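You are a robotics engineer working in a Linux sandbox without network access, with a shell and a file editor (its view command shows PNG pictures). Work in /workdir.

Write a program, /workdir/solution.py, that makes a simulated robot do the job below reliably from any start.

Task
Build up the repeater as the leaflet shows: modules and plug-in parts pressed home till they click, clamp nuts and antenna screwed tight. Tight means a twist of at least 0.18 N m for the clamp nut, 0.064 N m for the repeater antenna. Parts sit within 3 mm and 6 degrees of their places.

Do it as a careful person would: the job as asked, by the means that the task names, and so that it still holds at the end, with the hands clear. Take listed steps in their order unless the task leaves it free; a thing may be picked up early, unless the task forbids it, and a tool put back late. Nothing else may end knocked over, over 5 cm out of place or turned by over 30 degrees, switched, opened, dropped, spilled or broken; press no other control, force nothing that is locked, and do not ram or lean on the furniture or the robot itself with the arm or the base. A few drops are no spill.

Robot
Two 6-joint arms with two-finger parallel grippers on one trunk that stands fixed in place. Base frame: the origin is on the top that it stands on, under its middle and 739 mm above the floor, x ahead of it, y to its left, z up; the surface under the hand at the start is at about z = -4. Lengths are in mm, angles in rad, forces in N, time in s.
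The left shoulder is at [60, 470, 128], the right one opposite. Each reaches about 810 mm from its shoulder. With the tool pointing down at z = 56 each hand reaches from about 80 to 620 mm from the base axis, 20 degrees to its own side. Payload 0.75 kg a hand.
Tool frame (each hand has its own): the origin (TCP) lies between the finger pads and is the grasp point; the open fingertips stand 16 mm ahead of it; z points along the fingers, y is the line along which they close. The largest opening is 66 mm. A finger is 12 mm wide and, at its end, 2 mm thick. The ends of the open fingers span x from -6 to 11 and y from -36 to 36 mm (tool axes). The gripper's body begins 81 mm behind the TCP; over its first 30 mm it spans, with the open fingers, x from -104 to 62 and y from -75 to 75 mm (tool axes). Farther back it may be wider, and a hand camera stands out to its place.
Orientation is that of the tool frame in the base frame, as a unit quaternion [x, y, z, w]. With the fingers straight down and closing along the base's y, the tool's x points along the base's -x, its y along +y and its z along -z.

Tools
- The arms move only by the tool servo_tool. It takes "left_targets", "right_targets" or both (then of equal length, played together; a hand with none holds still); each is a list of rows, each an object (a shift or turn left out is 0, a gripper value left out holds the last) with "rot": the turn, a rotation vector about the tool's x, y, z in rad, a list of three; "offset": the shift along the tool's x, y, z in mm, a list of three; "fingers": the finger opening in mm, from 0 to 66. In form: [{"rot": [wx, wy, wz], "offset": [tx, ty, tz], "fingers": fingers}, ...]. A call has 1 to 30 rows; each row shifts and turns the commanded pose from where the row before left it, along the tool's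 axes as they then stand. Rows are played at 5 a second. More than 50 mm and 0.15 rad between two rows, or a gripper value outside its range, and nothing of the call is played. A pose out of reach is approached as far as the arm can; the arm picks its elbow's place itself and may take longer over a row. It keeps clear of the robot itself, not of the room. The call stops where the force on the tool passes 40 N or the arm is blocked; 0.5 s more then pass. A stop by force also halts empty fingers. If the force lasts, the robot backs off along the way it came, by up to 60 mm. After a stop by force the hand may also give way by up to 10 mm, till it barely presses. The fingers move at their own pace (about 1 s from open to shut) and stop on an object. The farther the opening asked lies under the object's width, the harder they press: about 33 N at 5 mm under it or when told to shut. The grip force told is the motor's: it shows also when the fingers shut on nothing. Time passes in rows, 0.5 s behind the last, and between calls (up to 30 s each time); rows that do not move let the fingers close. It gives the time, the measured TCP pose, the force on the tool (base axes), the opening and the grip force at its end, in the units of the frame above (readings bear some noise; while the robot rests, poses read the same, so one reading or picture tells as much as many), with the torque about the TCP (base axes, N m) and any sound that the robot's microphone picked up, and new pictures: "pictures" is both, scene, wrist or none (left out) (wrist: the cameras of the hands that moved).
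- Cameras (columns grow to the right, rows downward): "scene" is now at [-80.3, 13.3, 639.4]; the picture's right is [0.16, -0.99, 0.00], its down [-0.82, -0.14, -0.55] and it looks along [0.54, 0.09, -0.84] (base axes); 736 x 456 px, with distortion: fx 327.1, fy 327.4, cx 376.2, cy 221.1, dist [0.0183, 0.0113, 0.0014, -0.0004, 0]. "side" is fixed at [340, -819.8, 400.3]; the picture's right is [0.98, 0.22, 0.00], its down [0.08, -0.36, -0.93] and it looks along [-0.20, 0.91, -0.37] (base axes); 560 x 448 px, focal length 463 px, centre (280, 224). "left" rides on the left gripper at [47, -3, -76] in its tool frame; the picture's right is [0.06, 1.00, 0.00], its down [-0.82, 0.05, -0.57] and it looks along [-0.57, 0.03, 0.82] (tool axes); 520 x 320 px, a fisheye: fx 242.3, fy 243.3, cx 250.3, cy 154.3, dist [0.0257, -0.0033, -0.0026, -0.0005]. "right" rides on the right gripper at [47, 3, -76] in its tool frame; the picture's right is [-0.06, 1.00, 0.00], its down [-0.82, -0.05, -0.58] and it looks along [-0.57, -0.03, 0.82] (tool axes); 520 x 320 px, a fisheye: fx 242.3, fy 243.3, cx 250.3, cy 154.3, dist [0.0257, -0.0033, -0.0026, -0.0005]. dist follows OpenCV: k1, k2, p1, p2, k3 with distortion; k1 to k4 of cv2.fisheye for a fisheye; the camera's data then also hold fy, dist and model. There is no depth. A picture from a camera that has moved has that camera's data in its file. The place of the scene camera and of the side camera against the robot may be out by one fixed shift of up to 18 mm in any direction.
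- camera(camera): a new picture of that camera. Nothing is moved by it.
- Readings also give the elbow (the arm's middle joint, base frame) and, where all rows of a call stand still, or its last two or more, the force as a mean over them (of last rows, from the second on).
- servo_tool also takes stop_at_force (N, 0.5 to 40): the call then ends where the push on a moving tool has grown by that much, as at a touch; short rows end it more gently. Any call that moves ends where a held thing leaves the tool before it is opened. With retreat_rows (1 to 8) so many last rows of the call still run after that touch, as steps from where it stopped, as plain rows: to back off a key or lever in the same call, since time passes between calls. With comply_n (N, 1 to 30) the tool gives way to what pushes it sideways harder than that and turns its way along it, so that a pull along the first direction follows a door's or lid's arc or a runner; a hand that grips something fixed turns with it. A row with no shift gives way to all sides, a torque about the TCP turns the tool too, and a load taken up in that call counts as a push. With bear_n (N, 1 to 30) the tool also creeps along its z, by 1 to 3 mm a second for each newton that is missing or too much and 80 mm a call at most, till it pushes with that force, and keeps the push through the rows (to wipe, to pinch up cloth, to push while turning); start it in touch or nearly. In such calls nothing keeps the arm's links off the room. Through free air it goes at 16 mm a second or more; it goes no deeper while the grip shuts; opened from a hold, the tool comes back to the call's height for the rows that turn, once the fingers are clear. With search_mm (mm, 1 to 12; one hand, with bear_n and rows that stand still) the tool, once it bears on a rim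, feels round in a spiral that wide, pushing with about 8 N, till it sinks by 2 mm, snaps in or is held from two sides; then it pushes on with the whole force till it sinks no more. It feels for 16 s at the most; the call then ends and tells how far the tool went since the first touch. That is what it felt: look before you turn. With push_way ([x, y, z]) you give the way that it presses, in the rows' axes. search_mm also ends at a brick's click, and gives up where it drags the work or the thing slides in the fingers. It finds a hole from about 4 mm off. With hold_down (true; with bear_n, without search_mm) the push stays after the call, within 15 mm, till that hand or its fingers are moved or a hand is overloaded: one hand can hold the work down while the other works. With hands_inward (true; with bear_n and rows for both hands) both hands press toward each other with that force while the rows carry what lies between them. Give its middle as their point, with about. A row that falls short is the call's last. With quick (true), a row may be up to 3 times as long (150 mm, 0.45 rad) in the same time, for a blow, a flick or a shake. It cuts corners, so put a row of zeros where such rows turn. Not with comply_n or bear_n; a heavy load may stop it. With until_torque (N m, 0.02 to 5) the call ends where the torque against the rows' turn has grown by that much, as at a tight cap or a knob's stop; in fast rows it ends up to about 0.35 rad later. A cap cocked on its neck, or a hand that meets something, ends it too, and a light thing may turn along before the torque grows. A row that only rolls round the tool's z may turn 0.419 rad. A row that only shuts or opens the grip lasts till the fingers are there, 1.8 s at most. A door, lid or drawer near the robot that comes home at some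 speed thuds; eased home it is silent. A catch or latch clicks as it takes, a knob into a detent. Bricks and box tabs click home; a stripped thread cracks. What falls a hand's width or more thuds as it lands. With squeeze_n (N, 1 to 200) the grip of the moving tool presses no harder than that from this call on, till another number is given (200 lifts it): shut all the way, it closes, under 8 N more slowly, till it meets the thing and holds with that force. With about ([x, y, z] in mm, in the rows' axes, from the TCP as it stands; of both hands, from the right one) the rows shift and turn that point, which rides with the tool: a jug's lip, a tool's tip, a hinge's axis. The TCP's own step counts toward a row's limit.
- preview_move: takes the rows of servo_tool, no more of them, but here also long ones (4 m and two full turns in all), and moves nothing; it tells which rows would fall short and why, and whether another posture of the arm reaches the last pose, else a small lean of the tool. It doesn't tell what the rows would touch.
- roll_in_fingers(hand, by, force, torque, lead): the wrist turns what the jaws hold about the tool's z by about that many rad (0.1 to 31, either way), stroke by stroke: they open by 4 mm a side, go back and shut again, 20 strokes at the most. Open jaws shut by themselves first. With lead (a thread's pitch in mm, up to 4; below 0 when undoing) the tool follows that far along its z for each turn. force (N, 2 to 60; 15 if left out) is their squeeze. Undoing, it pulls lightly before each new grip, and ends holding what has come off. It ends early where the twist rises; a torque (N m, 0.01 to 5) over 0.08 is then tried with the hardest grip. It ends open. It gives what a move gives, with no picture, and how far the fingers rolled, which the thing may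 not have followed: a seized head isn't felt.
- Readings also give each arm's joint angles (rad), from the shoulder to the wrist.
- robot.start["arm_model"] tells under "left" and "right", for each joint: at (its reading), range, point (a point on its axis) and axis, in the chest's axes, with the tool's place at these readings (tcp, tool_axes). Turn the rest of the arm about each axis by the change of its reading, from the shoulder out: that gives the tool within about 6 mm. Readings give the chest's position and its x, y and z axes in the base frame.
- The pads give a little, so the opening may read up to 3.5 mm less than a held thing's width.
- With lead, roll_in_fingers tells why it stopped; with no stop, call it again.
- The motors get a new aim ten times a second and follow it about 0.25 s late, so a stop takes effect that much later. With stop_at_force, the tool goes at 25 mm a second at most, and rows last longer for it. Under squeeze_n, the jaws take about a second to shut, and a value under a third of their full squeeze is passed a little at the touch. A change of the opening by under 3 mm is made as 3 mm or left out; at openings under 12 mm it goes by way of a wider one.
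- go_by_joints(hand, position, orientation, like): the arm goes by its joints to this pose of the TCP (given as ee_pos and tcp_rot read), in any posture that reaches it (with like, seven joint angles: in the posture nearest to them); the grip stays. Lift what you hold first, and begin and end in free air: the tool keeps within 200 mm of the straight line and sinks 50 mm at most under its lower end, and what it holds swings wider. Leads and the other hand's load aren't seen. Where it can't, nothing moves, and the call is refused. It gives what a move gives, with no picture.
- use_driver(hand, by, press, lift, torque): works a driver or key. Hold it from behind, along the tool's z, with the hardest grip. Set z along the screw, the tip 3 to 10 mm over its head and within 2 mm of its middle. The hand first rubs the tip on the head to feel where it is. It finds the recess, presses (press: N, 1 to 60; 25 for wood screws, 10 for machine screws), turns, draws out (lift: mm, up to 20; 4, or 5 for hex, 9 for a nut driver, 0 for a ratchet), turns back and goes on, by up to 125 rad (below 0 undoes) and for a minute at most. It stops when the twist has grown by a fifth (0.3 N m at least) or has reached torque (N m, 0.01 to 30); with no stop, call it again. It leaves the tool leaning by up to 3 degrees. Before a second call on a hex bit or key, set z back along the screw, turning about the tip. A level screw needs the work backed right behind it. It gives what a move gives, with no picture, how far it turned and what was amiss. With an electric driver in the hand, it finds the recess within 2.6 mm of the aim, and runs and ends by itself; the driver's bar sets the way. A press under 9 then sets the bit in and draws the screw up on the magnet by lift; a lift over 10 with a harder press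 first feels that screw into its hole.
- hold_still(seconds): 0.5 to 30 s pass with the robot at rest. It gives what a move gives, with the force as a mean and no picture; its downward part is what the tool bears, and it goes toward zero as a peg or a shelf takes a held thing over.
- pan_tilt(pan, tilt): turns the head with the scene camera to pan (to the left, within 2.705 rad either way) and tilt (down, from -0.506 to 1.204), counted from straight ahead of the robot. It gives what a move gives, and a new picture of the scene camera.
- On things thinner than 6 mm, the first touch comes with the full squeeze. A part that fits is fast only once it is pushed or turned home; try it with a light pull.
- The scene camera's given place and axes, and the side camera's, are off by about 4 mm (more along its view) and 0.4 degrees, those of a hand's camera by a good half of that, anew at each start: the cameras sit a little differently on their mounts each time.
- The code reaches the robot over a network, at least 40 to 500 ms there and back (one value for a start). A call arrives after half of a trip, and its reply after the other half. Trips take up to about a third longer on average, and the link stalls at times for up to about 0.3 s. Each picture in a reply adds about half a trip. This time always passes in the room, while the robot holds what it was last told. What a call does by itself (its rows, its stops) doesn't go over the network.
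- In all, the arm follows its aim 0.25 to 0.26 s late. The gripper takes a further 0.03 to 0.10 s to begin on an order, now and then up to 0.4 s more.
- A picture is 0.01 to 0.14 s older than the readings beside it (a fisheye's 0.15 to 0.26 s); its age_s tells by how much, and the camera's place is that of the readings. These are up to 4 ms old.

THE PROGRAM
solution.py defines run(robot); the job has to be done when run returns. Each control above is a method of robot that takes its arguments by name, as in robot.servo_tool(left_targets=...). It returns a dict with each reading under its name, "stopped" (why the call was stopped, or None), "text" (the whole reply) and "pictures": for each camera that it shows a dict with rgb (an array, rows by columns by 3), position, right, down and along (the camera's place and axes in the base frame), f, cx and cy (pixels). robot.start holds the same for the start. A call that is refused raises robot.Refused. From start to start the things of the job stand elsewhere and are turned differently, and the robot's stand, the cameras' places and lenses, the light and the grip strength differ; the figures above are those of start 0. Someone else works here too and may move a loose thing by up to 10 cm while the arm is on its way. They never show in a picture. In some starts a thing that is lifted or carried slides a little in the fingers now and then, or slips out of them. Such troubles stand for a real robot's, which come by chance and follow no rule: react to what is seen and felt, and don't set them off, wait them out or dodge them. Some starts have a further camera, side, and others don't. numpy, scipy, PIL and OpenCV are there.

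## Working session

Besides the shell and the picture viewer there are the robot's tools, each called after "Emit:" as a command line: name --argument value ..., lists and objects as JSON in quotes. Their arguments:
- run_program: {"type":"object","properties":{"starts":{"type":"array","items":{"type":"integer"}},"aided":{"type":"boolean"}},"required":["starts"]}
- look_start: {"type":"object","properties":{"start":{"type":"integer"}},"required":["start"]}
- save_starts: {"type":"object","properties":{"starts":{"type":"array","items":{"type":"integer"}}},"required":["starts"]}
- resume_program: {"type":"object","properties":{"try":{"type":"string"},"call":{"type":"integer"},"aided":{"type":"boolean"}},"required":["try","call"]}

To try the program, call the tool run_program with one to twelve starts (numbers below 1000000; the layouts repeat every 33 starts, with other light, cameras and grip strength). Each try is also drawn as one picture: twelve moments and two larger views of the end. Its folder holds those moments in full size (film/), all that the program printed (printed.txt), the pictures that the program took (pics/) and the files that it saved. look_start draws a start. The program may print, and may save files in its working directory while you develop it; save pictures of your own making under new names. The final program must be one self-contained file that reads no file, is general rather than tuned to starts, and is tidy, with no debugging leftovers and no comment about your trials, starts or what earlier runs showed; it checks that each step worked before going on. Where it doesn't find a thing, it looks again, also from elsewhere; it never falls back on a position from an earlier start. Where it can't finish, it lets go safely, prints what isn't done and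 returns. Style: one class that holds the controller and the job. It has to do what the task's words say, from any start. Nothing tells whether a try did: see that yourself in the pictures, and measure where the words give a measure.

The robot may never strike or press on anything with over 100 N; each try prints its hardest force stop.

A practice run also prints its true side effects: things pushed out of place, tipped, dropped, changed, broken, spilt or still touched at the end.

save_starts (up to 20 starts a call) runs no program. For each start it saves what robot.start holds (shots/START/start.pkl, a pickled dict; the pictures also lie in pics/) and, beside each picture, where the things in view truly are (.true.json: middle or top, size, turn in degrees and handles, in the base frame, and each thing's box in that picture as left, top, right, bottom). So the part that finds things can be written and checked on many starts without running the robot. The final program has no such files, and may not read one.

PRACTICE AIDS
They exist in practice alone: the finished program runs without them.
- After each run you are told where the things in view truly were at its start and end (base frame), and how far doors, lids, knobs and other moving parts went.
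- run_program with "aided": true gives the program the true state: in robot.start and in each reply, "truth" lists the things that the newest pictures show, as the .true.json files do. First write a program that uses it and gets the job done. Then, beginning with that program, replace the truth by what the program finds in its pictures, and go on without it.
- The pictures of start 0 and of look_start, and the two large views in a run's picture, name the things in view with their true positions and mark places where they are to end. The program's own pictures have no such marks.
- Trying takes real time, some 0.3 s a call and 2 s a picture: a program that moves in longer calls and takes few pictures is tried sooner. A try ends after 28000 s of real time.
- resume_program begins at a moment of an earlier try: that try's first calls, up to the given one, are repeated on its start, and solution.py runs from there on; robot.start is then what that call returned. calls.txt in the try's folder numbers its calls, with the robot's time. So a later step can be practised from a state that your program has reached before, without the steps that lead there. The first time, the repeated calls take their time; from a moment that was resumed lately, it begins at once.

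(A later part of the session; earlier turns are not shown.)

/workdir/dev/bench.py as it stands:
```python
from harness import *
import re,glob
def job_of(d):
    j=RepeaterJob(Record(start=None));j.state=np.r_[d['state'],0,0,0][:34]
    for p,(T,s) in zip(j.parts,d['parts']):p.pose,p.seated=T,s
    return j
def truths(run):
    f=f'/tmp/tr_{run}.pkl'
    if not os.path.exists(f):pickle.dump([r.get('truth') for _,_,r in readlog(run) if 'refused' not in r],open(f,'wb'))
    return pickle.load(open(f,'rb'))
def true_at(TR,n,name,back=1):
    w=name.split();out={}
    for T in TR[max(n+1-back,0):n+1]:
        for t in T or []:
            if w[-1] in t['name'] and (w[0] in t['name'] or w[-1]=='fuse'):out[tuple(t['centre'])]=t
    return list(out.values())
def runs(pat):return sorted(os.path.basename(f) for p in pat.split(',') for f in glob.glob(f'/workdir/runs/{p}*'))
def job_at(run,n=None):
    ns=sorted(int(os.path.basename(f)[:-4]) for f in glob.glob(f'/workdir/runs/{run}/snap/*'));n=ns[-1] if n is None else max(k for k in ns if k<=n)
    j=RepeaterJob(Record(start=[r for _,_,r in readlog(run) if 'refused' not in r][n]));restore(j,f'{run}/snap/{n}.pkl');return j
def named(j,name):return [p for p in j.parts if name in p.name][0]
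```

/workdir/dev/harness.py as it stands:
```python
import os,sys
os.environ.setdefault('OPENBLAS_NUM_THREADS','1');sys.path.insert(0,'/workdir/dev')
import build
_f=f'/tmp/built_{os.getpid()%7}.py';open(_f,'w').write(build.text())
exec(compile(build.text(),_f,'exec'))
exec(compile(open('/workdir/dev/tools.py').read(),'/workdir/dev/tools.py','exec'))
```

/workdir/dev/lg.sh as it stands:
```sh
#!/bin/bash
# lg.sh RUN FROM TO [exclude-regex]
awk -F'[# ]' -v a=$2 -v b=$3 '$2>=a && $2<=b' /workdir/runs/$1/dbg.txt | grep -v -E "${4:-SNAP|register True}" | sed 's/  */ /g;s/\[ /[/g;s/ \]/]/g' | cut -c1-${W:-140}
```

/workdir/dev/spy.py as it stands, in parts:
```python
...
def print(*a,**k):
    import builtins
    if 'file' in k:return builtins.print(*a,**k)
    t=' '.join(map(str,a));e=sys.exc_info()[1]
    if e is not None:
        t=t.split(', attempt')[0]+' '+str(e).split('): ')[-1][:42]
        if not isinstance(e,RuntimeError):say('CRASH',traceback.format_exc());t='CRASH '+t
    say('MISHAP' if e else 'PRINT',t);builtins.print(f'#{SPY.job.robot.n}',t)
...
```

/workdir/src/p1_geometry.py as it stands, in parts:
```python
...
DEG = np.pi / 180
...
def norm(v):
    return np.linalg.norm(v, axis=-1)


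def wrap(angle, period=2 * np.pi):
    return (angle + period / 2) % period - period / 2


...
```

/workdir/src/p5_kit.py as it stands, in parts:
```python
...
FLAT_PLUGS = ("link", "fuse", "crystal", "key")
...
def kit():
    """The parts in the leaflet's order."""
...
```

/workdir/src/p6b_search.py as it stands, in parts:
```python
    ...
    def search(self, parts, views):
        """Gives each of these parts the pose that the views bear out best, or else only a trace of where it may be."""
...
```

Emit:
run_program --starts '[369,372,373,379,382,383,389,390,392,393,394,395]' --aided true

```text
start 369: the program ran to its end; ended at 1978 s after 809 calls; force stops 1, the hardest at 40 N; side effects: none; picture: runs/036_start369/film.png
truly, at the start (base frame, mm): clamp bar middle [180.0, 45.0, 13.0], turned -88.0 degrees; power module middle [181.0, 276.0, 12.0], turned -49.0 degrees; receiver module middle [394.0, 243.0, 26.0], turned -94.0 degrees; control module middle [248.0, 498.0, 12.0], turned 165.0 degrees; transmitter module middle [479.0, 353.0, 12.0], turned -58.0 degrees; orange link plug middle [95.0, -320.0, 2.0], turned -132.0 degrees; white link plug middle [506.0, -228.0, 2.0], turned 113.0 degrees; black link plug middle [343.0, -114.0, 2.0], turned 175.0 degrees; purple channel crystal middle [128.0, -149.0, 2.0], turned -174.0 degrees; teal channel crystal middle [150.0, -307.0, 2.0], turned -67.0 degrees; pink channel crystal middle [441.0, -53.0, 2.0], turned 86.0 degrees; brown channel crystal middle [52.0, -94.0, 2.0], turned 172.0 degrees; blade fuse middle [442.0, -270.0, 1.0], turned -73.0 degrees; blade fuse middle [91.0, -228.0, 1.0], turned -90.0 degrees; plan key middle [231.0, -341.0, 27.0], turned -93.0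 degrees; squelch knob middle [224.0, -181.0, 23.0], turned 56.0 degrees
truly, at the end (base frame, mm): clamp bar middle [368.0, 42.0, 73.0], turned -93.0 degrees; power module middle [326.0, 123.0, 38.0], turned -93.0 degrees; receiver module middle [324.0, 71.0, 38.0], turned -93.0 degrees; control module middle [321.0, 19.0, 43.0], turned -93.0 degrees; transmitter module middle [318.0, -33.0, 38.0], turned -93.0 degrees; orange link plug middle [277.0, 100.0, 73.0], turned 88.0 degrees; white link plug middle [275.0, 48.0, 73.0], turned 88.0 degrees; black link plug middle [272.0, -4.0, 73.0], turned 88.0 degrees; purple channel crystal middle [308.0, 72.0, 76.0], turned 87.0 degrees; teal channel crystal middle [338.0, 70.0, 76.0], turned 88.0 degrees; pink channel crystal middle [302.0, -32.0, 76.0], turned 87.0 degrees; brown channel crystal middle [332.0, -33.0, 76.0], turned 87.0 degrees; blade fuse middle [311.0, 124.0, 74.0], turned 87.0 degrees; blade fuse middle [341.0, 122.0, 74.0], turned 87.0 degrees; plan key middle [305.0, 20.0, 82.0], turned 87.0 degrees; squelch knob middle [335.0, 19.0, 77.0], turned 104.0 degrees
#217 left clamp nut the force on the tool passed its limit at 
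#809 The repeater is built up.

start 372: the program ran to its end; ended at 1905 s after 736 calls; force stops 0; side effects: none; picture: runs/036_start372/film.png
truly, at the start (base frame, mm): clamp bar middle [239.0, 106.0, 12.0], turned -94.0 degrees; power module middle [251.0, 333.0, 11.0], turned 61.0 degrees; receiver module middle [437.0, 247.0, 25.0], turned -98.0 degrees; control module middle [272.0, 496.0, 11.0], turned 28.0 degrees; transmitter module middle [474.0, 384.0, 11.0], turned 51.0 degrees; orange link plug middle [109.0, -328.0, 1.0], turned 127.0 degrees; white link plug middle [126.0, -117.0, 1.0], turned -65.0 degrees; black link plug middle [202.0, -104.0, 1.0], turned 68.0 degrees; purple channel crystal middle [213.0, -285.0, 1.0], turned 68.0 degrees; teal channel crystal middle [255.0, -409.0, 1.0], turned -47.0 degrees; pink channel crystal middle [539.0, -450.0, 1.0], turned -39.0 degrees; brown channel crystal middle [657.0, -238.0, 1.0], turned 51.0 degrees; blade fuse middle [573.0, -390.0, 0.0], turned -155.0 degrees; blade fuse middle [44.0, -97.0, 0.0], turned 174.0 degrees; plan key middle [281.0, -346.0, 26.0], turned -93.0 degrees; squelch knob middle [213.0, -236.0, 4.0], turned 55.0 degrees
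truly, at the end (base frame, mm): clamp bar middle [419.0, 29.0, 72.0], turned 87.0 degrees; power module middle [378.0, 108.0, 37.0], turned -93.0 degrees; receiver module middle [375.0, 56.0, 37.0], turned -93.0 degrees; control module middle [373.0, 4.0, 42.0], turned -93.0 degrees; transmitter module middle [370.0, -48.0, 37.0], turned -93.0 degrees; orange link plug middle [329.0, 85.0, 72.0], turned 87.0 degrees; white link plug middle [326.0, 32.0, 72.0], turned 87.0 degrees; black link plug middle [324.0, -19.0, 72.0], turned 87.0 degrees; purple channel crystal middle [360.0, 57.0, 75.0], turned 88.0 degrees; teal channel crystal middle [390.0, 55.0, 75.0], turned 88.0 degrees; pink channel crystal middle [354.0, -47.0, 75.0], turned 87.0 degrees; brown channel crystal middle [384.0, -48.0, 75.0], turned 88.0 degrees; blade fuse middle [392.0, 108.0, 73.0], turned 87.0 degrees; blade fuse middle [362.0, 109.0, 73.0], turned 87.0 degrees; plan key middle [356.0, 5.0, 80.0], turned -93.0 degrees; squelch knob middle [387.0, 4.0, 76.0], turned 44.0 degrees
#736 The repeater is built up.

start 373: the program ran to its end; ended at 1926 s after 787 calls; force stops 0; side effects: none; picture: runs/036_start373/film.png
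truly, at the start (base frame, mm): clamp bar middle [208.0, 29.0, 7.0], turned -73.0 degrees; power module middle [210.0, 261.0, 6.0], turned 18.0 degrees; receiver module middle [514.0, 363.0, 6.0], turned 100.0 degrees; control module middle [423.0, 516.0, 6.0], turned 107.0 degrees; transmitter module middle [341.0, 400.0, 6.0], turned -106.0 degrees; orange link plug middle [484.0, -2.0, -4.0], turned -65.0 degrees; white link plug middle [157.0, -147.0, -4.0], turned -80.0 degrees; black link plug middle [346.0, -391.0, -4.0], turned 2.0 degrees; purple channel crystal middle [98.0, -282.0, -4.0], turned -142.0 degrees; teal channel crystal middle [253.0, -236.0, -4.0], turned 3.0 degrees; pink channel crystal middle [598.0, -266.0, -4.0], turned 75.0 degrees; brown channel crystal middle [442.0, -110.0, -4.0], turned 88.0 degrees; blade fuse middle [598.0, -196.0, -5.0], turned -159.0 degrees; blade fuse middle [406.0, -399.0, -5.0], turned -16.0 degrees; plan key middle [306.0, -339.0, 21.0], turned -90.0 degrees; squelch knob middle [549.0, -198.0, -1.0], turned 82.0 degrees
truly, at the end (base frame, mm): clamp bar middle [421.0, 51.0, 67.0], turned 90.0 degrees; power module middle [376.0, 129.0, 32.0], turned -90.0 degrees; receiver module middle [376.0, 77.0, 32.0], turned -90.0 degrees; control module middle [376.0, 25.0, 37.0], turned -90.0 degrees; transmitter module middle [376.0, -27.0, 32.0], turned -90.0 degrees; orange link plug middle [328.0, 103.0, 68.0], turned 89.0 degrees; white link plug middle [328.0, 51.0, 68.0], turned 91.0 degrees; black link plug middle [328.0, -1.0, 68.0], turned 90.0 degrees; purple channel crystal middle [360.0, 77.0, 70.0], turned 90.0 degrees; teal channel crystal middle [390.0, 77.0, 70.0], turned 91.0 degrees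; pink channel crystal middle [360.0, -27.0, 71.0], turned 91.0 degrees; brown channel crystal middle [390.0, -27.0, 71.0], turned 90.0 degrees; blade fuse middle [390.0, 129.0, 69.0], turned 90.0 degrees; blade fuse middle [360.0, 129.0, 69.0], turned 89.0 degrees; plan key middle [360.0, 25.0, 75.0], turned -89.0 degrees; squelch knob middle [390.0, 25.0, 71.0], turned 16.0 degrees
#787 The repeater is built up.

start 379: the program ran to its end; ended at 1950 s after 793 calls; force stops 0; side effects: none; picture: runs/036_start379/film.png
truly, at the start (base frame, mm): clamp bar middle [121.0, 16.0, 7.0], turned -94.0 degrees; power module middle [274.0, 496.0, 6.0], turned 163.0 degrees; receiver module middle [243.0, 236.0, 6.0], turned -88.0 degrees; control module middle [153.0, 347.0, 6.0], turned -69.0 degrees; transmitter module middle [376.0, 353.0, 6.0], turned -1.0 degrees; orange link plug middle [35.0, -132.0, -4.0], turned 92.0 degrees; white link plug middle [183.0, -186.0, -4.0], turned 112.0 degrees; black link plug middle [141.0, -323.0, -4.0], turned 160.0 degrees; purple channel crystal middle [411.0, -35.0, -4.0], turned -83.0 degrees; teal channel crystal middle [535.0, -192.0, -4.0], turned -124.0 degrees; pink channel crystal middle [111.0, -179.0, -4.0], turned 46.0 degrees; brown channel crystal middle [205.0, -411.0, -4.0], turned -105.0 degrees; blade fuse middle [376.0, -119.0, -5.0], turned 107.0 degrees; blade fuse middle [182.0, -7.0, -5.0], turned -17.0 degrees; plan key middle [253.0, -352.0, 21.0], turned -86.0 degrees; squelch knob middle [451.0, -340.0, -1.0], turned 178.0 degrees
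truly, at the end (base frame, mm): clamp bar middle [343.0, 44.0, 67.0], turned -87.0 degrees; power module middle [292.0, 120.0, 32.0], turned -86.0 degrees; receiver module middle [296.0, 68.0, 32.0], turned -86.0 degrees; control module middle [299.0, 16.0, 37.0], turned -86.0 degrees; transmitter module middle [302.0, -36.0, 32.0], turned -87.0 degrees; orange link plug middle [246.0, 91.0, 67.0], turned 94.0 degrees; white link plug middle [249.0, 39.0, 67.0], turned 94.0 degrees; black link plug middle [253.0, -13.0, 67.0], turned 94.0 degrees; purple channel crystal middle [280.0, 67.0, 70.0], turned 95.0 degrees; teal channel crystal middle [310.0, 69.0, 70.0], turned 94.0 degrees; pink channel crystal middle [286.0, -37.0, 70.0], turned 94.0 degrees; brown channel crystal middle [316.0, -35.0, 70.0], turned 93.0 degrees; blade fuse middle [276.0, 118.0, 68.0], turned -86.0 degrees; blade fuse middle [306.0, 120.0, 68.0], turned 93.0 degrees; plan key middle [283.0, 14.0, 76.0], turned 93.0 degrees; squelch knob middle [313.0, 17.0, 71.0], turned 1.0 degrees
#793 The repeater is built up.

start 382: the program ran to its end; ended at 2230 s after 840 calls; force stops 0; side effects: none; picture: runs/036_start382/film.png
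truly, at the start (base frame, mm): clamp bar middle [207.0, 140.0, 9.0], turned -91.0 degrees; power module middle [421.0, 500.0, 8.0], turned -5.0 degrees; receiver module middle [377.0, 404.0, 22.0], turned -94.0 degrees; control module middle [285.0, 567.0, 8.0], turned -177.0 degrees; transmitter module middle [84.0, 283.0, 8.0], turned 88.0 degrees; orange link plug middle [63.0, -134.0, -2.0], turned 131.0 degrees; white link plug middle [578.0, -204.0, -2.0], turned 75.0 degrees; black link plug middle [125.0, -60.0, -2.0], turned 54.0 degrees; purple channel crystal middle [159.0, -161.0, -3.0], turned -155.0 degrees; teal channel crystal middle [182.0, -98.0, -3.0], turned 16.0 degrees; pink channel crystal middle [195.0, -26.0, -3.0], turned -24.0 degrees; brown channel crystal middle [443.0, 42.0, -3.0], turned -73.0 degrees; blade fuse middle [479.0, -289.0, -4.0], turned -123.0 degrees; blade fuse middle [487.0, -157.0, -4.0], turned -21.0 degrees; plan key middle [249.0, -227.0, 23.0], turned -91.0 degrees; squelch knob middle [406.0, -277.0, 1.0], turned -108.0 degrees
truly, at the end (base frame, mm): clamp bar middle [374.0, 160.0, 68.0], turned -92.0 degrees; power module middle [330.0, 240.0, 33.0], turned -91.0 degrees; receiver module middle [328.0, 188.0, 33.0], turned -91.0 degrees; control module middle [327.0, 136.0, 39.0], turned -91.0 degrees; transmitter module middle [326.0, 84.0, 34.0], turned -91.0 degrees; orange link plug middle [281.0, 215.0, 69.0], turned 89.0 degrees; white link plug middle [280.0, 163.0, 69.0], turned 88.0 degrees; black link plug middle [279.0, 111.0, 69.0], turned 88.0 degrees; purple channel crystal middle [313.0, 188.0, 72.0], turned 89.0 degrees; teal channel crystal middle [343.0, 187.0, 72.0], turned 89.0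 degrees; pink channel crystal middle [310.0, 84.0, 72.0], turned 89.0 degrees; brown channel crystal middle [340.0, 84.0, 72.0], turned 89.0 degrees; blade fuse middle [314.0, 240.0, 69.0], turned -91.0 degrees; blade fuse middle [344.0, 240.0, 69.0], turned 89.0 degrees; plan key middle [312.0, 138.0, 77.0], turned -91.0 degrees; squelch knob middle [341.0, 135.0, 73.0], turned 159.0 degrees
#840 The repeater is built up.

start 383: the program ran to its end; ended at 1969 s after 769 calls; force stops 0; side effects: none; picture: runs/036_start383/film.png
truly, at the start (base frame, mm): clamp bar middle [249.0, 22.0, 13.0], turned -82.0 degrees; power module middle [425.0, 436.0, 12.0], turned -149.0 degrees; receiver module middle [227.0, 284.0, 12.0], turned -145.0 degrees; control module middle [234.0, 520.0, 12.0], turned -155.0 degrees; transmitter module middle [470.0, 286.0, 12.0], turned 0.0 degrees; orange link plug middle [411.0, -376.0, 2.0], turned 11.0 degrees; white link plug middle [563.0, -385.0, 2.0], turned 103.0 degrees; black link plug middle [605.0, -204.0, 2.0], turned 31.0 degrees; purple channel crystal middle [504.0, -77.0, 2.0], turned 54.0 degrees; teal channel crystal middle [195.0, 38.0, 2.0], turned -150.0 degrees; pink channel crystal middle [268.0, -202.0, 2.0], turned -142.0 degrees; brown channel crystal middle [483.0, 65.0, 2.0], turned -20.0 degrees; blade fuse middle [255.0, -289.0, 1.0], turned 4.0 degrees; blade fuse middle [540.0, -191.0, 1.0], turned -90.0 degrees; plan key middle [343.0, -320.0, 27.0], turned -84.0 degrees; squelch knob middle [262.0, -120.0, 5.0], turned 150.0 degrees
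truly, at the end (base frame, mm): clamp bar middle [417.0, 80.0, 73.0], turned -84.0 degrees; power module middle [364.0, 152.0, 38.0], turned -84.0 degrees; receiver module middle [370.0, 100.0, 38.0], turned -84.0 degrees; control module middle [375.0, 49.0, 43.0], turned -84.0 degrees; transmitter module middle [380.0, -3.0, 38.0], turned -84.0 degrees; orange link plug middle [319.0, 121.0, 73.0], turned 95.0 degrees; white link plug middle [325.0, 70.0, 73.0], turned 97.0 degrees; black link plug middle [330.0, 18.0, 73.0], turned 96.0 degrees; purple channel crystal middle [354.0, 99.0, 76.0], turned 96.0 degrees; teal channel crystal middle [384.0, 102.0, 76.0], turned 96.0 degrees; pink channel crystal middle [365.0, -5.0, 76.0], turned 96.0 degrees; brown channel crystal middle [394.0, -2.0, 76.0], turned 95.0 degrees; blade fuse middle [348.0, 151.0, 74.0], turned 96.0 degrees; blade fuse middle [378.0, 154.0, 75.0], turned 95.0 degrees; plan key middle [359.0, 47.0, 81.0], turned 96.0 degrees; squelch knob middle [389.0, 50.0, 77.0], turned -137.0 degrees
#769 The repeater is built up.

start 389: the program ran to its end; ended at 2078 s after 816 calls; force stops 0; side effects: none; picture: runs/036_start389/film.png
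truly, at the start (base frame, mm): clamp bar middle [226.0, 142.0, 16.0], turned -88.0 degrees; power module middle [394.0, 379.0, 15.0], turned 8.0 degrees; receiver module middle [186.0, 358.0, 15.0], turned 123.0 degrees; control module middle [547.0, 431.0, 15.0], turned -172.0 degrees; transmitter module middle [347.0, 546.0, 15.0], turned 89.0 degrees; orange link plug middle [521.0, -157.0, 5.0], turned 24.0 degrees; white link plug middle [557.0, -256.0, 5.0], turned -11.0 degrees; black link plug middle [146.0, -92.0, 5.0], turned 23.0 degrees; purple channel crystal middle [286.0, -19.0, 4.0], turned 66.0 degrees; teal channel crystal middle [160.0, 28.0, 4.0], turned -140.0 degrees; pink channel crystal middle [473.0, -102.0, 4.0], turned 40.0 degrees; brown channel crystal middle [492.0, -260.0, 4.0], turned -23.0 degrees; blade fuse middle [87.0, -192.0, 3.0], turned -90.0 degrees; blade fuse middle [460.0, -53.0, 3.0], turned -93.0 degrees; plan key middle [251.0, -244.0, 30.0], turned -93.0 degrees; squelch knob middle [168.0, -30.0, 8.0], turned 103.0 degrees
truly, at the end (base frame, mm): clamp bar middle [388.0, 138.0, 76.0], turned 87.0 degrees; power module middle [345.0, 220.0, 41.0], turned -93.0 degrees; receiver module middle [342.0, 168.0, 41.0], turned -93.0 degrees; control module middle [340.0, 116.0, 46.0], turned -93.0 degrees; transmitter module middle [337.0, 64.0, 41.0], turned -93.0 degrees; orange link plug middle [296.0, 196.0, 76.0], turned 87.0 degrees; white link plug middle [293.0, 145.0, 76.0], turned 86.0 degrees; black link plug middle [290.0, 92.0, 76.0], turned 87.0 degrees; purple channel crystal middle [326.0, 169.0, 79.0], turned 86.0 degrees; teal channel crystal middle [356.0, 167.0, 79.0], turned 86.0 degrees; pink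 channel crystal middle [321.0, 65.0, 79.0], turned 88.0 degrees; brown channel crystal middle [351.0, 63.0, 79.0], turned 87.0 degrees; blade fuse middle [359.0, 219.0, 77.0], turned 86.0 degrees; blade fuse middle [329.0, 221.0, 77.0], turned -93.0 degrees; plan key middle [324.0, 117.0, 84.0], turned -93.0 degrees; squelch knob middle [354.0, 115.0, 80.0], turned 111.0 degrees
#816 The repeater is built up.

start 390: the program ran to its end; ended at 2071 s after 801 calls; force stops 0; side effects: none; picture: runs/036_start390/film.png
truly, at the start (base frame, mm): clamp bar middle [218.0, 23.0, 11.0], turned -91.0 degrees; power module middle [229.0, 352.0, 10.0], turned -65.0 degrees; receiver module middle [85.0, 210.0, 10.0], turned -88.0 degrees; control module middle [401.0, 488.0, 10.0], turned -62.0 degrees; transmitter module middle [398.0, 305.0, 10.0], turned -60.0 degrees; orange link plug middle [133.0, -85.0, 0.0], turned 141.0 degrees; white link plug middle [533.0, -272.0, 0.0], turned -82.0 degrees; black link plug middle [221.0, -171.0, 0.0], turned -54.0 degrees; purple channel crystal middle [458.0, -98.0, -1.0], turned -46.0 degrees; teal channel crystal middle [132.0, -25.0, -1.0], turned 13.0 degrees; pink channel crystal middle [106.0, -300.0, -1.0], turned -57.0 degrees; brown channel crystal middle [122.0, -222.0, -1.0], turned 9.0 degrees; blade fuse middle [293.0, -151.0, -2.0], turned 7.0 degrees; blade fuse middle [215.0, -404.0, -2.0], turned -34.0 degrees; plan key middle [283.0, -379.0, 25.0], turned -88.0 degrees; squelch knob middle [521.0, -348.0, 3.0], turned -115.0 degrees
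truly, at the end (base frame, mm): clamp bar middle [384.0, 15.0, 70.0], turned -88.0 degrees; power module middle [336.0, 91.0, 35.0], turned -88.0 degrees; receiver module middle [338.0, 39.0, 35.0], turned -88.0 degrees; control module middle [340.0, -13.0, 41.0], turned -89.0 degrees; transmitter module middle [341.0, -65.0, 36.0], turned -88.0 degrees; orange link plug middle [289.0, 64.0, 71.0], turned 91.0 degrees; white link plug middle [291.0, 12.0, 71.0], turned 92.0 degrees; black link plug middle [292.0, -40.0, 71.0], turned 93.0 degrees; purple channel crystal middle [322.0, 39.0, 74.0], turned 92.0 degrees; teal channel crystal middle [352.0, 40.0, 74.0], turned 92.0 degrees; pink channel crystal middle [325.0, -65.0, 74.0], turned 92.0 degrees; brown channel crystal middle [355.0, -64.0, 74.0], turned 92.0 degrees; blade fuse middle [320.0, 91.0, 72.0], turned 92.0 degrees; blade fuse middle [350.0, 92.0, 72.0], turned 91.0 degrees; plan key middle [324.0, -13.0, 79.0], turned -89.0 degrees; squelch knob middle [354.0, -12.0, 75.0], turned -5.0 degrees
#70 power module it has slid too far in the fingers
#186 transmitter module the held thing left the tool; the commande
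#680 squelch knob it hangs by its edge
#801 The repeater is built up.

start 392: the program ran to its end; ended at 1979 s after 750 calls; force stops 0; side effects: none; picture: runs/036_start392/film.png
truly, at the start (base frame, mm): clamp bar middle [179.0, 129.0, 14.0], turned -93.0 degrees; power module middle [74.0, 141.0, 13.0], turned 148.0 degrees; receiver module middle [295.0, 410.0, 13.0], turned 2.0 degrees; control module middle [341.0, 598.0, 13.0], turned -145.0 degrees; transmitter module middle [447.0, 435.0, 13.0], turned -14.0 degrees; orange link plug middle [197.0, -198.0, 3.0], turned 97.0 degrees; white link plug middle [531.0, -300.0, 3.0], turned 16.0 degrees; black link plug middle [130.0, -207.0, 3.0], turned 139.0 degrees; purple channel crystal middle [206.0, -47.0, 2.0], turned -64.0 degrees; teal channel crystal middle [598.0, -181.0, 2.0], turned -11.0 degrees; pink channel crystal middle [222.0, 84.0, 2.0], turned -160.0 degrees; brown channel crystal middle [223.0, -15.0, 2.0], turned 2.0 degrees; blade fuse middle [138.0, -38.0, 1.0], turned 82.0 degrees; blade fuse middle [424.0, 128.0, 1.0], turned 81.0 degrees; plan key middle [252.0, -276.0, 28.0], turned -90.0 degrees; squelch knob middle [273.0, -97.0, 24.0], turned -161.0 degrees
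truly, at the end (base frame, mm): clamp bar middle [366.0, 115.0, 74.0], turned -90.0 degrees; power module middle [320.0, 192.0, 39.0], turned -90.0 degrees; receiver module middle [320.0, 140.0, 39.0], turned -90.0 degrees; control module middle [321.0, 88.0, 44.0], turned -90.0 degrees; transmitter module middle [321.0, 36.0, 39.0], turned -90.0 degrees; orange link plug middle [272.0, 166.0, 74.0], turned 90.0 degrees; white link plug middle [273.0, 114.0, 74.0], turned 90.0 degrees; black link plug middle [273.0, 62.0, 74.0], turned 90.0 degrees; purple channel crystal middle [304.0, 140.0, 77.0], turned 90.0 degrees; teal channel crystal middle [334.0, 140.0, 77.0], turned 90.0 degrees; pink channel crystal middle [305.0, 36.0, 77.0], turned 91.0 degrees; brown channel crystal middle [335.0, 36.0, 77.0], turned 91.0 degrees; blade fuse middle [334.0, 192.0, 75.0], turned 90.0 degrees; blade fuse middle [304.0, 193.0, 75.0], turned -90.0 degrees; plan key middle [305.0, 88.0, 82.0], turned -90.0 degrees; squelch knob middle [335.0, 88.0, 78.0], turned -130.0 degrees
#750 The repeater is built up.

start 393: the program ran to its end; ended at 1904 s after 755 calls; force stops 0; side effects: none; picture: runs/036_start393/film.png
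truly, at the start (base frame, mm): clamp bar middle [210.0, 76.0, 15.0], turned -115.0 degrees; power module middle [418.0, 370.0, 28.0], turned -112.0 degrees; receiver module middle [283.0, 279.0, 14.0], turned 82.0 degrees; control module middle [553.0, 403.0, 14.0], turned -12.0 degrees; transmitter module middle [260.0, 401.0, 14.0], turned 121.0 degrees; orange link plug middle [211.0, -89.0, 4.0], turned 153.0 degrees; white link plug middle [666.0, -248.0, 4.0], turned 171.0 degrees; black link plug middle [574.0, -343.0, 4.0], turned -13.0 degrees; purple channel crystal middle [476.0, 70.0, 3.0], turned -6.0 degrees; teal channel crystal middle [194.0, -262.0, 3.0], turned -72.0 degrees; pink channel crystal middle [92.0, -111.0, 3.0], turned -105.0 degrees; brown channel crystal middle [554.0, -265.0, 3.0], turned -24.0 degrees; blade fuse middle [502.0, -368.0, 2.0], turned 100.0 degrees; blade fuse middle [310.0, -367.0, 2.0], turned -75.0 degrees; plan key middle [273.0, -299.0, 29.0], turned -93.0 degrees; squelch knob middle [489.0, -173.0, 7.0], turned 124.0 degrees
truly, at the end (base frame, mm): clamp bar middle [412.0, 82.0, 75.0], turned 86.0 degrees; power module middle [371.0, 164.0, 40.0], turned -93.0 degrees; receiver module middle [368.0, 112.0, 40.0], turned -93.0 degrees; control module middle [365.0, 60.0, 45.0], turned -94.0 degrees; transmitter module middle [362.0, 8.0, 40.0], turned -93.0 degrees; orange link plug middle [322.0, 141.0, 75.0], turned 86.0 degrees; white link plug middle [318.0, 89.0, 75.0], turned 86.0 degrees; black link plug middle [315.0, 37.0, 75.0], turned 86.0 degrees; purple channel crystal middle [352.0, 113.0, 78.0], turned 86.0 degrees; teal channel crystal middle [382.0, 111.0, 78.0], turned 86.0 degrees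; pink channel crystal middle [346.0, 9.0, 78.0], turned 87.0 degrees; brown channel crystal middle [376.0, 7.0, 78.0], turned 88.0 degrees; blade fuse middle [385.0, 164.0, 77.0], turned 87.0 degrees; blade fuse middle [355.0, 165.0, 76.0], turned 87.0 degrees; plan key middle [349.0, 61.0, 83.0], turned -94.0 degrees; squelch knob middle [379.0, 59.0, 79.0], turned 169.0 degrees
#755 The repeater is built up.

start 394: the program ran to its end; ended at 2042 s after 773 calls; force stops 0; side effects: none; picture: runs/036_start394/film.png
truly, at the start (base frame, mm): clamp bar middle [135.0, 179.0, 15.0], turned -75.0 degrees; power module middle [379.0, 478.0, 14.0], turned 135.0 degrees; receiver module middle [266.0, 382.0, 14.0], turned -169.0 degrees; control module middle [218.0, 657.0, 14.0], turned 170.0 degrees; transmitter module middle [35.0, 222.0, 14.0], turned -155.0 degrees; orange link plug middle [537.0, -144.0, 4.0], turned 54.0 degrees; white link plug middle [382.0, -293.0, 4.0], turned 3.0 degrees; black link plug middle [223.0, -300.0, 4.0], turned -83.0 degrees; purple channel crystal middle [301.0, -294.0, 4.0], turned -72.0 degrees; teal channel crystal middle [399.0, 288.0, 4.0], turned 162.0 degrees; pink channel crystal middle [87.0, -152.0, 4.0], turned -90.0 degrees; brown channel crystal middle [481.0, -89.0, 4.0], turned -96.0 degrees; blade fuse middle [189.0, 240.0, 3.0], turned -77.0 degrees; blade fuse middle [213.0, -106.0, 3.0], turned 69.0 degrees; plan key middle [274.0, -237.0, 29.0], turned -83.0 degrees; squelch knob middle [119.0, 19.0, 7.0], turned -13.0 degrees
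truly, at the end (base frame, mm): clamp bar middle [344.0, 164.0, 75.0], turned -84.0 degrees; power module middle [290.0, 235.0, 40.0], turned -83.0 degrees; receiver module middle [296.0, 184.0, 40.0], turned -83.0 degrees; control module middle [302.0, 132.0, 45.0], turned -83.0 degrees; transmitter module middle [308.0, 80.0, 40.0], turned -83.0 degrees; orange link plug middle [246.0, 204.0, 75.0], turned 97.0 degrees; white link plug middle [252.0, 152.0, 75.0], turned 96.0 degrees; black link plug middle [258.0, 101.0, 75.0], turned 97.0 degrees; purple channel crystal middle [280.0, 182.0, 78.0], turned -83.0 degrees; teal channel crystal middle [310.0, 186.0, 78.0], turned 96.0 degrees; pink channel crystal middle [292.0, 79.0, 78.0], turned 97.0 degrees; brown channel crystal middle [322.0, 82.0, 78.0], turned 97.0 degrees; blade fuse middle [274.0, 233.0, 76.0], turned -83.0 degrees; blade fuse middle [304.0, 237.0, 76.0], turned 97.0 degrees; plan key middle [286.0, 130.0, 83.0], turned -84.0 degrees; squelch knob middle [316.0, 134.0, 79.0], turned 26.0 degrees
#102 control module the held thing left the tool; the commande
#773 The repeater is built up.

start 395: the program ran to its end; ended at 1926 s after 779 calls; force stops 0; side effects: none; picture: runs/036_start395/film.png
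truly, at the start (base frame, mm): clamp bar middle [261.0, 80.0, 8.0], turned -82.0 degrees; power module middle [156.0, 256.0, 7.0], turned 23.0 degrees; receiver module middle [285.0, 264.0, 21.0], turned -91.0 degrees; control module middle [432.0, 366.0, 7.0], turned 60.0 degrees; transmitter module middle [280.0, 530.0, 7.0], turned -60.0 degrees; orange link plug middle [164.0, -288.0, -3.0], turned -96.0 degrees; white link plug middle [273.0, -230.0, -3.0], turned -91.0 degrees; black link plug middle [195.0, -197.0, -3.0], turned -115.0 degrees; purple channel crystal middle [216.0, -49.0, -3.0], turned 78.0 degrees; teal channel crystal middle [667.0, -241.0, -3.0], turned 98.0 degrees; pink channel crystal middle [561.0, -202.0, -3.0], turned 167.0 degrees; brown channel crystal middle [309.0, -135.0, -3.0], turned -82.0 degrees; blade fuse middle [260.0, -101.0, -4.0], turned 78.0 degrees; blade fuse middle [489.0, 48.0, -4.0], turned -90.0 degrees; plan key middle [337.0, -354.0, 22.0], turned -85.0 degrees; squelch knob middle [252.0, -354.0, 0.0], turned 48.0 degrees
truly, at the end (base frame, mm): clamp bar middle [420.0, 43.0, 68.0], turned 95.0 degrees; power module middle [369.0, 118.0, 33.0], turned -85.0 degrees; receiver module middle [373.0, 66.0, 33.0], turned -85.0 degrees; control module middle [377.0, 14.0, 38.0], turned -86.0 degrees; transmitter module middle [382.0, -38.0, 33.0], turned -85.0 degrees; orange link plug middle [324.0, 88.0, 68.0], turned 95.0 degrees; white link plug middle [328.0, 36.0, 69.0], turned 95.0 degrees; black link plug middle [332.0, -16.0, 69.0], turned 95.0 degrees; purple channel crystal middle [357.0, 65.0, 71.0], turned 96.0 degrees; teal channel crystal middle [387.0, 67.0, 71.0], turned 95.0 degrees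; pink channel crystal middle [366.0, -39.0, 72.0], turned 95.0 degrees; brown channel crystal middle [395.0, -37.0, 72.0], turned 94.0 degrees; blade fuse middle [353.0, 116.0, 69.0], turned 94.0 degrees; blade fuse middle [383.0, 119.0, 69.0], turned 94.0 degrees; plan key middle [361.0, 13.0, 77.0], turned -86.0 degrees; squelch knob middle [391.0, 15.0, 72.0], turned -53.0 degrees
#26 power module the held thing left the tool; the commande
#307 right clamp nut it does not stand in its seat
#779 The repeater is built up.
```

```bash
cd /workdir; python dev/sum.py key 036_start382; n=$(grep "BEGIN plan key" runs/036_start382/dbg.txt | tr -d '#' | cut -d' ' -f1); W=170 dev/lg.sh 036_start382 $n $((n+32)) | head -30; echo; W=170 dev/lg.sh 036_start369 205 230; echo;  W=170 dev/lg.sh 036_start395 296 316
```

```text
382#715 plan key: i88 i90 Prw9 30>30 (-0.2,2.8 h9.0 f12) SLID2/2 (-0.2,0.0 h6.8 f9) (0.4,0.5 h6.7 f8) (-0.8,1.0 h8.7 f8) SLID1/0 (1.0,0.1 h7.1 f6) (-2.7,-0.6 h8.8 f12) (-1.1,0.3 h6.8 f11) H13:7 <snap> H18:2 124s 
#715 1938 check_seat 0.77/22 [-0.2 -0.1 0.9 -2.5 1. 0.9]
#715 1938 DONE squelch knob
#715 1938 BEGIN plan key
#720 1956 inspect plan key right 0.88 False [389. -69. 30.] [0. -0. 1.] [0.97]
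#722 1968 inspect plan key right 0.90 True [390. -70. 30.] [-0. 0. 1.] [0.97, 0.96]
#722 1968 PLAN plan key right w9 c1.1 g0.3 30>30 seat
#724 1978 approach 0.93/18 [362.7 -52.7 -54.8 -0.5 0. 1.1]
#727 1983 fingers 0 -> 7.8 off [0. -0.3 -0.4] moved [0. -0.2 -0.1] 33.1
#728 1986 grip 0.79/17 [0.1 0.1 0.1 0.5 0. 0.2]
#730 1995 register False [0.0, 0.59, 0.74, 0.43, 0.45, 0.45] [0.0, 12.0, 21.0, 48.0, 22.0, 2.0] [0. 0. 0. 0. 0. 0.] [0.5 0.8 -0.3 0.4 -0.1 0.]
#730 1995 grip 0.79/17 [-0. 0.1 1.5 0.4 0.1 0.1]
#730 1995 host 0.56/32 [-0.5 1.9 0.2 -0. -0. 0.1]
#731 1997 register False [0.31, 0.53, 0.12, 0.54, 0.36, 0.0] [15.0, 11.0, 4.0, 50.0, 25.0, 1.0] [0. 0. 0. 0. 0. 0.] [0.5 0.8 -0.3 0.4 -0.1 0.]
#731 1997 grip 0.77/17 [-0. 0.1 1.3 0.3 0.1 0.2]
#731 1997 host 0.56/32 [0.2 1.1 0.1 -0. -0. 0.1]
#734 2003 grip 0.83/18 [0.8 0.3 2. 0.5 -1.6 0.]
#734 2003 miss [-0.2 2.8 9. 0.4 -0.9 -0.4] [-0.8 -1.5 11.6] out aim [0. 0.] lag [-1. 1.1 5.7]
#739 2011 SLID 0.73/18 [0.9 0.2 1.9 0.3 -1.5 -0.1]
#739 2011 miss [-0.2 0. 6.8 -0.3 0.6 -0.] [-2.7 -4.4 8.6] out aim [0. 0.] lag [-0.9 0.2 4.]
#744 2020 grip 0.88/18 [0. 0.3 0.4 0.3 -0. 0.3]
#744 2020 miss [0.4 0.5 6.7 0.4 0.5 0.3] [-3.5 -6.7 8.5] out aim [1.2 0.] lag [-1.6 0. 2.6]

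#205 590 PLAN left clamp nut left w25 c0.5 g0.0 -30>-30 seat
#209 608 approach 0.95/39 [236.8 -244.2 -81.9 0. 0.1 2.]
#212 613 fingers 0 -> 24.4 off [1.2 -0.6 -1.3] moved [0.1 0.4 -0.6] 29.9
#213 615 grip 0.92/48 [-0.1 -0.2 -0. 0.2 -0.1 -0.]
#214 620 grip 0.91/48 [-0.1 -0.2 -0.1 0.2 -0. -0.]
#215 621 grip 0.91/48 [-0.1 -0.1 0. 0.3 -0.1 -0.]
#217 624 servo_tool: stopped in row 3 (left hand): the force on the tool passed i | stopped in row 3 (left hand): the force on the tool passed its limit at 40 N (the read
#217 624 MISHAP left clamp nut the force on the tool passed its limit at 
#219 627 CALL lay_down
#221 631 grip 0.91/48 [0. -0.3 -0.7 0.7 -0.2 0.]
#225 636 fingers 37 -> 37.4 off [0. 0. 0.1] moved [-0. 0.1 0.] 0.0
#227 642 inspect left clamp nut left 0.95 False [-221. 59. 8.] [0. 0. 1.] [0.95]
#228 647 inspect left clamp nut left 0.95 True [-221. 59. 8.] [0. -0. 1.] [0.95, 0.93]
#228 647 PLAN left clamp nut left w25 c0.6 g0.6 0>0 seat
#230 655 approach 0.90/44 [-103.5 13.4 -81.6 -0.1 -0.2 107.2]

#296 762 fingers 0 -> 25.0 off [-0.3 -0.3 0.4] moved [0.1 0.1 -0.5] 33.0
#297 764 grip 0.78/57 [-0.1 -0.1 -0.9 0.1 -0. 0.]
#299 773 grip 0.77/57 [-0.5 -0.4 -1.6 0.1 -0.1 0.]
#300 775 grip 0.82/57 [-0.6 -0.5 -1.7 0.1 0. 0.]
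#303 780 grip 0.77/57 [-0.6 -0.4 -1.7 0. 0.1 0.]
#303 780 miss [0.9 1.1 7.4 -0. 0.1 -0.1] [5.7 6.2 13.5] IN aim [0. 0.] lag [0.7 0.9 3.2]
#306 783 fingers 30 -> 29.6 off [0.1 0.1 -0.] moved [0.5 -0.6 -0.1] 0.0
#307 786 check_seat 0.34/42 [3.3 4.6 4.2 2.6 -0.6 -0.1]
#307 786 MISHAP right clamp nut it does not stand in its seat
#309 789 inspect right clamp nut right 0.54 False [115. 45. 94.] [-0. -1. 0.] [0.54]
#311 799 inspect right clamp nut right 0.41 True [115. 45. 95.] [-0. 1. 0.] [0.49, 0.36]
#313 809 SEARCH right clamp nut [124. 124. 7.] .93*
#314 812 inspect right clamp nut right 0.95 False [124. 124. 8.] [0. 0. 1.] [0.95]
#315 815 inspect right clamp nut right 0.94 True [124. 124. 8.] [0. 0. 1.] [0.95, 0.9]
#315 815 PLAN right clamp nut right w25 c0.3 g0.0 -23>-23 seat
#316 821 approach 0.91/38 [8.2 77. -81.2 -0.1 -0.2 84.2]
```

```bash
cd /workdir/dev && cat cr.py; cat > t93.py <<'E'
from bench import *
TR=truths('036_start382')
last=None
for n,T in enumerate(TR):
    for t in T or []:
        if 'key' in t['name'] and n>700:
            s={k:v for k,v in t.items() if 'box' not in k and k!='name'}
            if s!=last:print(n,s)
            last=s
E
python t93.py | cut -c1-260 | tail -12
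```

```text
# cr.py cols size mm RUN:regex:from:to[:tags] : crops round the fitted part in logged views ("+" after mm draws the fit)
from bench import *
ims=[];size=int(sys.argv[2]);dr=sys.argv[3].endswith('+');mm=float(sys.argv[3].rstrip('+'))
for a in sys.argv[4:]:
    run,pat,lo,hi,*tags=a.split(':');run=runs('*'+run)[-1] if '_' not in run else run
    for tag,n,d in readspy(run):
        if tag!='search' and int(lo)<=n<=int(hi) and re.search(pat,d['name']) and (not tags or tag in tags[0]):
            j=job_of(d);p=named(j,d['name']);v=fat(d['view']);c=place(d['out'],p.middle);h=mm/2*242/norm(v.pose[:3,3]-c);sc=size/2/h
            px=pixels_of(v,c[None])[0];M=np.array([[sc,0,size/2-sc*px[0]],[0,sc,size/2-sc*px[1]]])
            im=cv2.warpAffine(v.rgb,M,(size,size),flags=cv2.INTER_CUBIC);im=(255*(np.clip(im[...,::-1],0,255)/255)**.65).astype(np.uint8).copy()
            if dr:
                l=outline(sight_of(v,p.model,d['out'],hiders=() if tag=='grip' else j.hiders(p)))
                if len(l.pixels):
                    g,cl=find_edges(v,l,np.full(len(l.pixels),2.5))
                    for q,gg,cc in zip(l.pixels@M[:,:2].T+M[:,2],g,cl):cv2.circle(im,(int(q[0]*4),int(q[1]*4)),4,(0,255,0) if cc>.5 and abs(gg)<1.2 else (0,255,255) if cc>.5 else (0,0,255),-1,cv2.LINE_AA,2)
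            t=f'{run[9:]}#{n} {tag}';cv2.putText(im,t,(2,10),0,.38,(0,0,0),2);cv2.putText(im,t,(2,10),0,.38,(0,255,255),1);ims.append(im)
mont(ims,int(sys.argv[1]),1,'/workdir/v/a.png');print(len(ims))
755 {'centre': [311.0, 135.0, 83.0], 'size': [18.0, 9.0, 42.0], 'yaw': -91.0, 'tilt': 1, 'foot_top_z': [62.0, 104.0]}
756 {'centre': [312.0, 136.0, 96.0], 'size': [18.0, 9.0, 42.0], 'yaw': -91.0, 'tilt': 1, 'foot_top_z': [74.0, 117.0]}
757 {'centre': [311.0, 138.0, 94.0], 'size': [18.0, 9.0, 42.0], 'yaw': -91.0, 'tilt': 2, 'foot_top_z': [72.0, 115.0]}
758 {'centre': [310.0, 138.0, 84.0], 'size': [18.0, 9.0, 42.0], 'yaw': -91.0, 'tilt': 1, 'foot_top_z': [63.0, 105.0]}
760 {'centre': [310.0, 138.0, 86.0], 'size': [18.0, 9.0, 42.0], 'yaw': -91.0, 'tilt': 1, 'foot_top_z': [64.0, 107.0]}
761 {'centre': [310.0, 139.0, 97.0], 'size': [18.0, 9.0, 42.0], 'yaw': -91.0, 'tilt': 1, 'foot_top_z': [76.0, 118.0]}
762 {'centre': [310.0, 136.0, 90.0], 'size': [18.0, 9.0, 42.0], 'yaw': -91.0, 'tilt': 2, 'foot_top_z': [69.0, 111.0]}
763 {'centre': [312.0, 137.0, 82.0], 'size': [18.0, 9.0, 42.0], 'yaw': -92.0, 'tilt': 1, 'foot_top_z': [61.0, 103.0]}
764 {'centre': [311.0, 137.0, 82.0], 'size': [18.0, 9.0, 42.0], 'yaw': -91.0, 'tilt': 1, 'foot_top_z': [61.0, 103.0]}
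765 {'centre': [312.0, 137.0, 82.0], 'size': [18.0, 9.0, 42.0], 'yaw': -91.0, 'tilt': 1, 'foot_top_z': [61.0, 103.0]}
766 {'centre': [312.0, 138.0, 78.0], 'size': [18.0, 9.0, 42.0], 'yaw': -91.0, 'tilt': 5, 'foot_top_z': [56.0, 99.0]}
767 {'centre': [312.0, 138.0, 77.0], 'size': [18.0, 9.0, 42.0], 'yaw': -91.0, 'tilt': 5, 'foot_top_z': [56.0, 99.0]}
```

```bash
cd /workdir/dev && cat > tilts.py <<'E'
from bench import *
import collections
G=collections.defaultdict(list);Y=collections.defaultdict(list)
for run in runs(sys.argv[1]):
    if 'built up' not in open(f'/workdir/runs/{run}/printed.txt').read():continue
    last={}
    for T in truths(run):
        fs=[t for t in T or [] if 'fuse' in t['name']]
        for t in T or []:
            if 'fuse' not in t['name']:last[t['name']]=t
        if len(fs)==2:last['1 fuse'],last['2 fuse']=fs
    y0=np.median([t['yaw'] for n,t in last.items() if 'module' in n])
    for n,t in last.items():
        k=n.split()[-1];G[k].append((t.get('tilt',0),run[-3:],n.split()[0]));Y[k].append(int(abs(wrap(t['yaw']-y0,180))+.5))
for k,v in G.items():print(k,np.bincount([x[0] for x in v]),[x for x in v if x[0]>=4],'yaw',np.bincount(Y[k]) if k!='knob' else '')
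E
time python tilts.py 028,029,030,031,032,033,036
```

```text
bar [62] [] yaw [42 20]
module [248] [] yaw [220  28]
plug [186] [] yaw [104  82]
crystal [248] [] yaw [141 104   3]
key [28 26  7  0  0  1] [(5, '382', 'plan')] yaw [27 33  2]
knob [62] [] yaw 
fuse [93 25  6] [] yaw [75 48  1]
real	0m8.667s
user	0m6.631s
sys	0m1.385s
```

```bash
cd /workdir/dev && cat t44.py; python t44.py 036_start369 213 220; python sum.py key $(cd ../runs; ls -d 03[0-3]_* 036_*) | awk '{n=gsub(/\(/,"("); for(i=1;i<=NF;i++) if($i ~ /^P[lr]w/) g=$i" "$(i+1); printf "%s %s n%d; ", substr($1,1,3), g, n}'
```

```text
from bench import *
run=sys.argv[1];L=[x for x in readlog(run) if 'refused' not in x[2]];a,b=map(int,sys.argv[2:4]);j=job_at(run,a)
for n in range(a,b+1):
    j.reading=r=L[n][2];h='left' if 'left_targets' in L[n][1] or L[n][1].get('hand')=='left' else 'right';T=j.tool(h);rows=L[n][1].get(h+'_targets',[])
    print(n,h,len(rows),'cmd',(T[:3,:3]@sum((np.array(x.get('offset',[0,0,0])) for x in rows),np.zeros(3))).round(1),'at',T[:3,3].round(1),j.joints(h).round(3)[:3],r[h+'_contact_force'],j.opening(h))
213 left 7 cmd [-0.5 -5.9 60.4] at [123.  -60.3  57.5] [-1.27  0.83  0.92] [-0.1, -2.1, -5.7] 24.4
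214 left 18 cmd [238.4 253.6  80.2] at [382.9 165.5 138.7] [-0.59  0.56  1.14] [1.6, -1.4, 2.0] 24.4
215 left 5 cmd [ -0.8  -0.5 -21.9] at [380.2 166.  117.1] [-0.6   0.57  1.2 ] [2.5, 0.4, 3.0] 24.4
216 left 4 cmd [-1.5 -0.6 -8. ] at [378.7 165.9 108.7] [-0.6   0.57  1.22] [-0.9, 1.9, 3.5] 24.4
217 left 3 cmd [ 0.1  0.1 -3. ] at [378.6 164.8 107.4] [-0.6   0.58  1.22] [2.6, -2.0, -1.4] 24.4
218 left 2 cmd [ 1.1 -1.8 10.8] at [378.6 164.8 107.5] [-0.6   0.58  1.22] [9.7, -7.5, -6.0] 24.4
219 left 6 cmd [ 0.  -1.4 38.5] at [378.4 164.7 146.2] [-0.6   0.54  1.16] [1.3, -1.1, -5.4] 24.4
220 left 0 cmd [0. 0. 0.] at [378.5 164.7 146.7] [-0.6   0.54  1.16] [-1.7, 0.2, -1.3] 24.4
283 Prw9 30>30 n8; 284 Prw9 -30>-30 n1; 288 Plw9 45>45 n1; 290 Prw9 -30>-30 n1; 291 Prw18 0>0 n1; 293 Prw9 -30>-30 n1; 294 Prw18 -37>-38 n1; 295 Prw9 -30>-30 n1; 296 Prw18 -15>-15 n2; 265 Prw9 45>45 n1; 268 Prw9 -30>-30 n1; 269 Prw18 -15>-15 n1; 271 Prw18 -22>-22 n1; 272 Prw9 -30>-30 n1; 282 Prw18 -30>-30 n1; 286 Prw18 0>0 n1; 292 Prw18 -30>-30 n1; 297 Prw9 -30>-30 n2; 299 Prw18 0>0 n1; 303 Prw18 -7>-7 n1; 306 Prw18 -15>-15 n1; 308 Prw18 -8>-7 n1; 309 Prw18 0>0 n1; 310 Prw18 -15>-15 n1; 311 Prw18 -30>-30 n1; 298 Prw9 45>45 n11; 300 Prw18 -23>-22 n3; 302 Prw18 -15>-15 n1; 312 Prw18 -15>-15 n1; 313 Prw18 0>0 n1; 314 Prw18 -22>-22 n1; 318 Prw18 0>0 n1; 320 Prw9 -30>-30 n1; 321 Plw9 45>45 n3; 322 Prw9 -30>-30 n1; 325 Prw18 -30>-30 n2; 369 Prw18 -7>-7 n1; 372 Prw18 -7>-7 n1; 373 Prw18 -23>-22 n1; 379 Prw18 0>0 n6; 382 Prw9 30>30 n7; 383 Prw9 -30>-30 n1; 389 Prw9 -30>-30 n1; 390 Prw18 0>0 n1; 392 Prw9 -30>-30 n1; 393 Prw9 -30>-30 n1; 394 Prw9 -30>-30 n1; 395 Prw18 -15>-15 n1; 
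```

```bash
cd /workdir/dev && cat > lands3.py <<'E'
from bench import *
import collections
K={p.name:p for p in kit()};D=[]
for run in runs(sys.argv[1]):
    TR=truths(run);seq=[]
    for l in open(f'/workdir/runs/{run}/dbg.txt'):
        m=re.match(r'#(\d+) \d+ (.*)',l)
        if not m:continue
        n,s=int(m[1]),m[2]
        if s.startswith('BEGIN'):name=s[6:].strip()
        if s.startswith('PLAN'):seq=[];D.append((run[-3:],name,n,s.split()[-2],seq))
        if s.startswith('miss') and K[name].kind in FLAT_PLUGS:
            v=np.array([float(x) for x in re.findall(r'-?\d+\.?\d*',s)]);p=K[name]
            top=np.median([t['foot_top_z'][1] for T in TR[n-30:n+1] for t in T or [] if re.search('(power|receiver|transmitter) module',t['name'])])
            ts=[t for t in true_at(TR,n,name) if t['foot_top_z'][0]>top-15];th=max(t['foot_top_z'][0] for t in ts)-top+p.depth if ts else np.nan
            seq.append((v[2]+abs(v[[4,3]])@p.size[:2]/2*DEG,norm(v[:2]),' IN ' in s,th))
for k in FLAT_PLUGS:
    S=[d for d in D if K[d[1]].kind==k and d[4]];A=np.array([x for d in S for x in d[4]])
    print(k,'landings',np.bincount([len(d[4]) for d in S])[1:],'true h IN',np.bincount(A[(A[:,2]>0)&(A[:,3]>=0),3].astype(int)),'out',np.bincount(A[(A[:,2]==0)&(A[:,3]>=0),3].astype(int)))
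    for d in S:
        if len(d[4])>4:print('  ',d[0],d[2],d[3],*[f'{h:.1f}/{o:.1f}{"I"*int(i)}={t:.0f}' for h,o,i,t in d[4]])
E
python lands3.py 030,031,032,033,036
```

```text
link landings [127  15   2] true h IN [ 2 72 47 21  5  1  0  0  1] out [0 0 0 0 0 0 0 6 2 2 4]
fuse landings [45 48  4  1  1] true h IN [ 3  5 14  5 11 46 55  5] out [0 0 0 0 1 4 9 3 1]
   311 500 -38>52 7.2/0.7=5 6.8/0.9=5 8.0/2.0=7 6.5/0.6I=5 5.7/0.4I=4
crystal landings [149  35   9] true h IN [  9 179  22   1] out [ 0  0  0  0  0 10 14  9  2]
key landings [39  3  2  0  0  1  1  1  0  0  1] true h IN [ 0  0  0  2  5 23 17  2] out [ 0  0  0  0  0  4 11 11  8]
   283 660 30>30 7.4/0.9=7 7.1/0.2=6 6.5/0.5=5 7.1/1.3=6 7.8/1.3=7 7.2/0.5=6 7.8/2.1=7 5.5/0.4I=5
   298 901 45>45 8.1/1.2=7 8.1/0.8=6 9.9/2.3=8 9.8/2.4=8 8.2/0.9=6 9.6/0.9=7 8.1/1.7=7 8.6/3.8=8 8.7/2.7=8 8.5/2.8=8 6.4/2.6I=6
   379 681 0>0 6.7/0.9=6 6.4/0.7=6 6.8/1.0=6 8.2/0.9=8 8.3/1.8=8 5.3/1.5I=5
   382 722 30>30 9.2/2.8=8 6.9/0.2=5 6.8/0.6=5 8.8/1.3=7 7.2/1.0=5 9.1/2.8=7 6.9/1.1I=5
```

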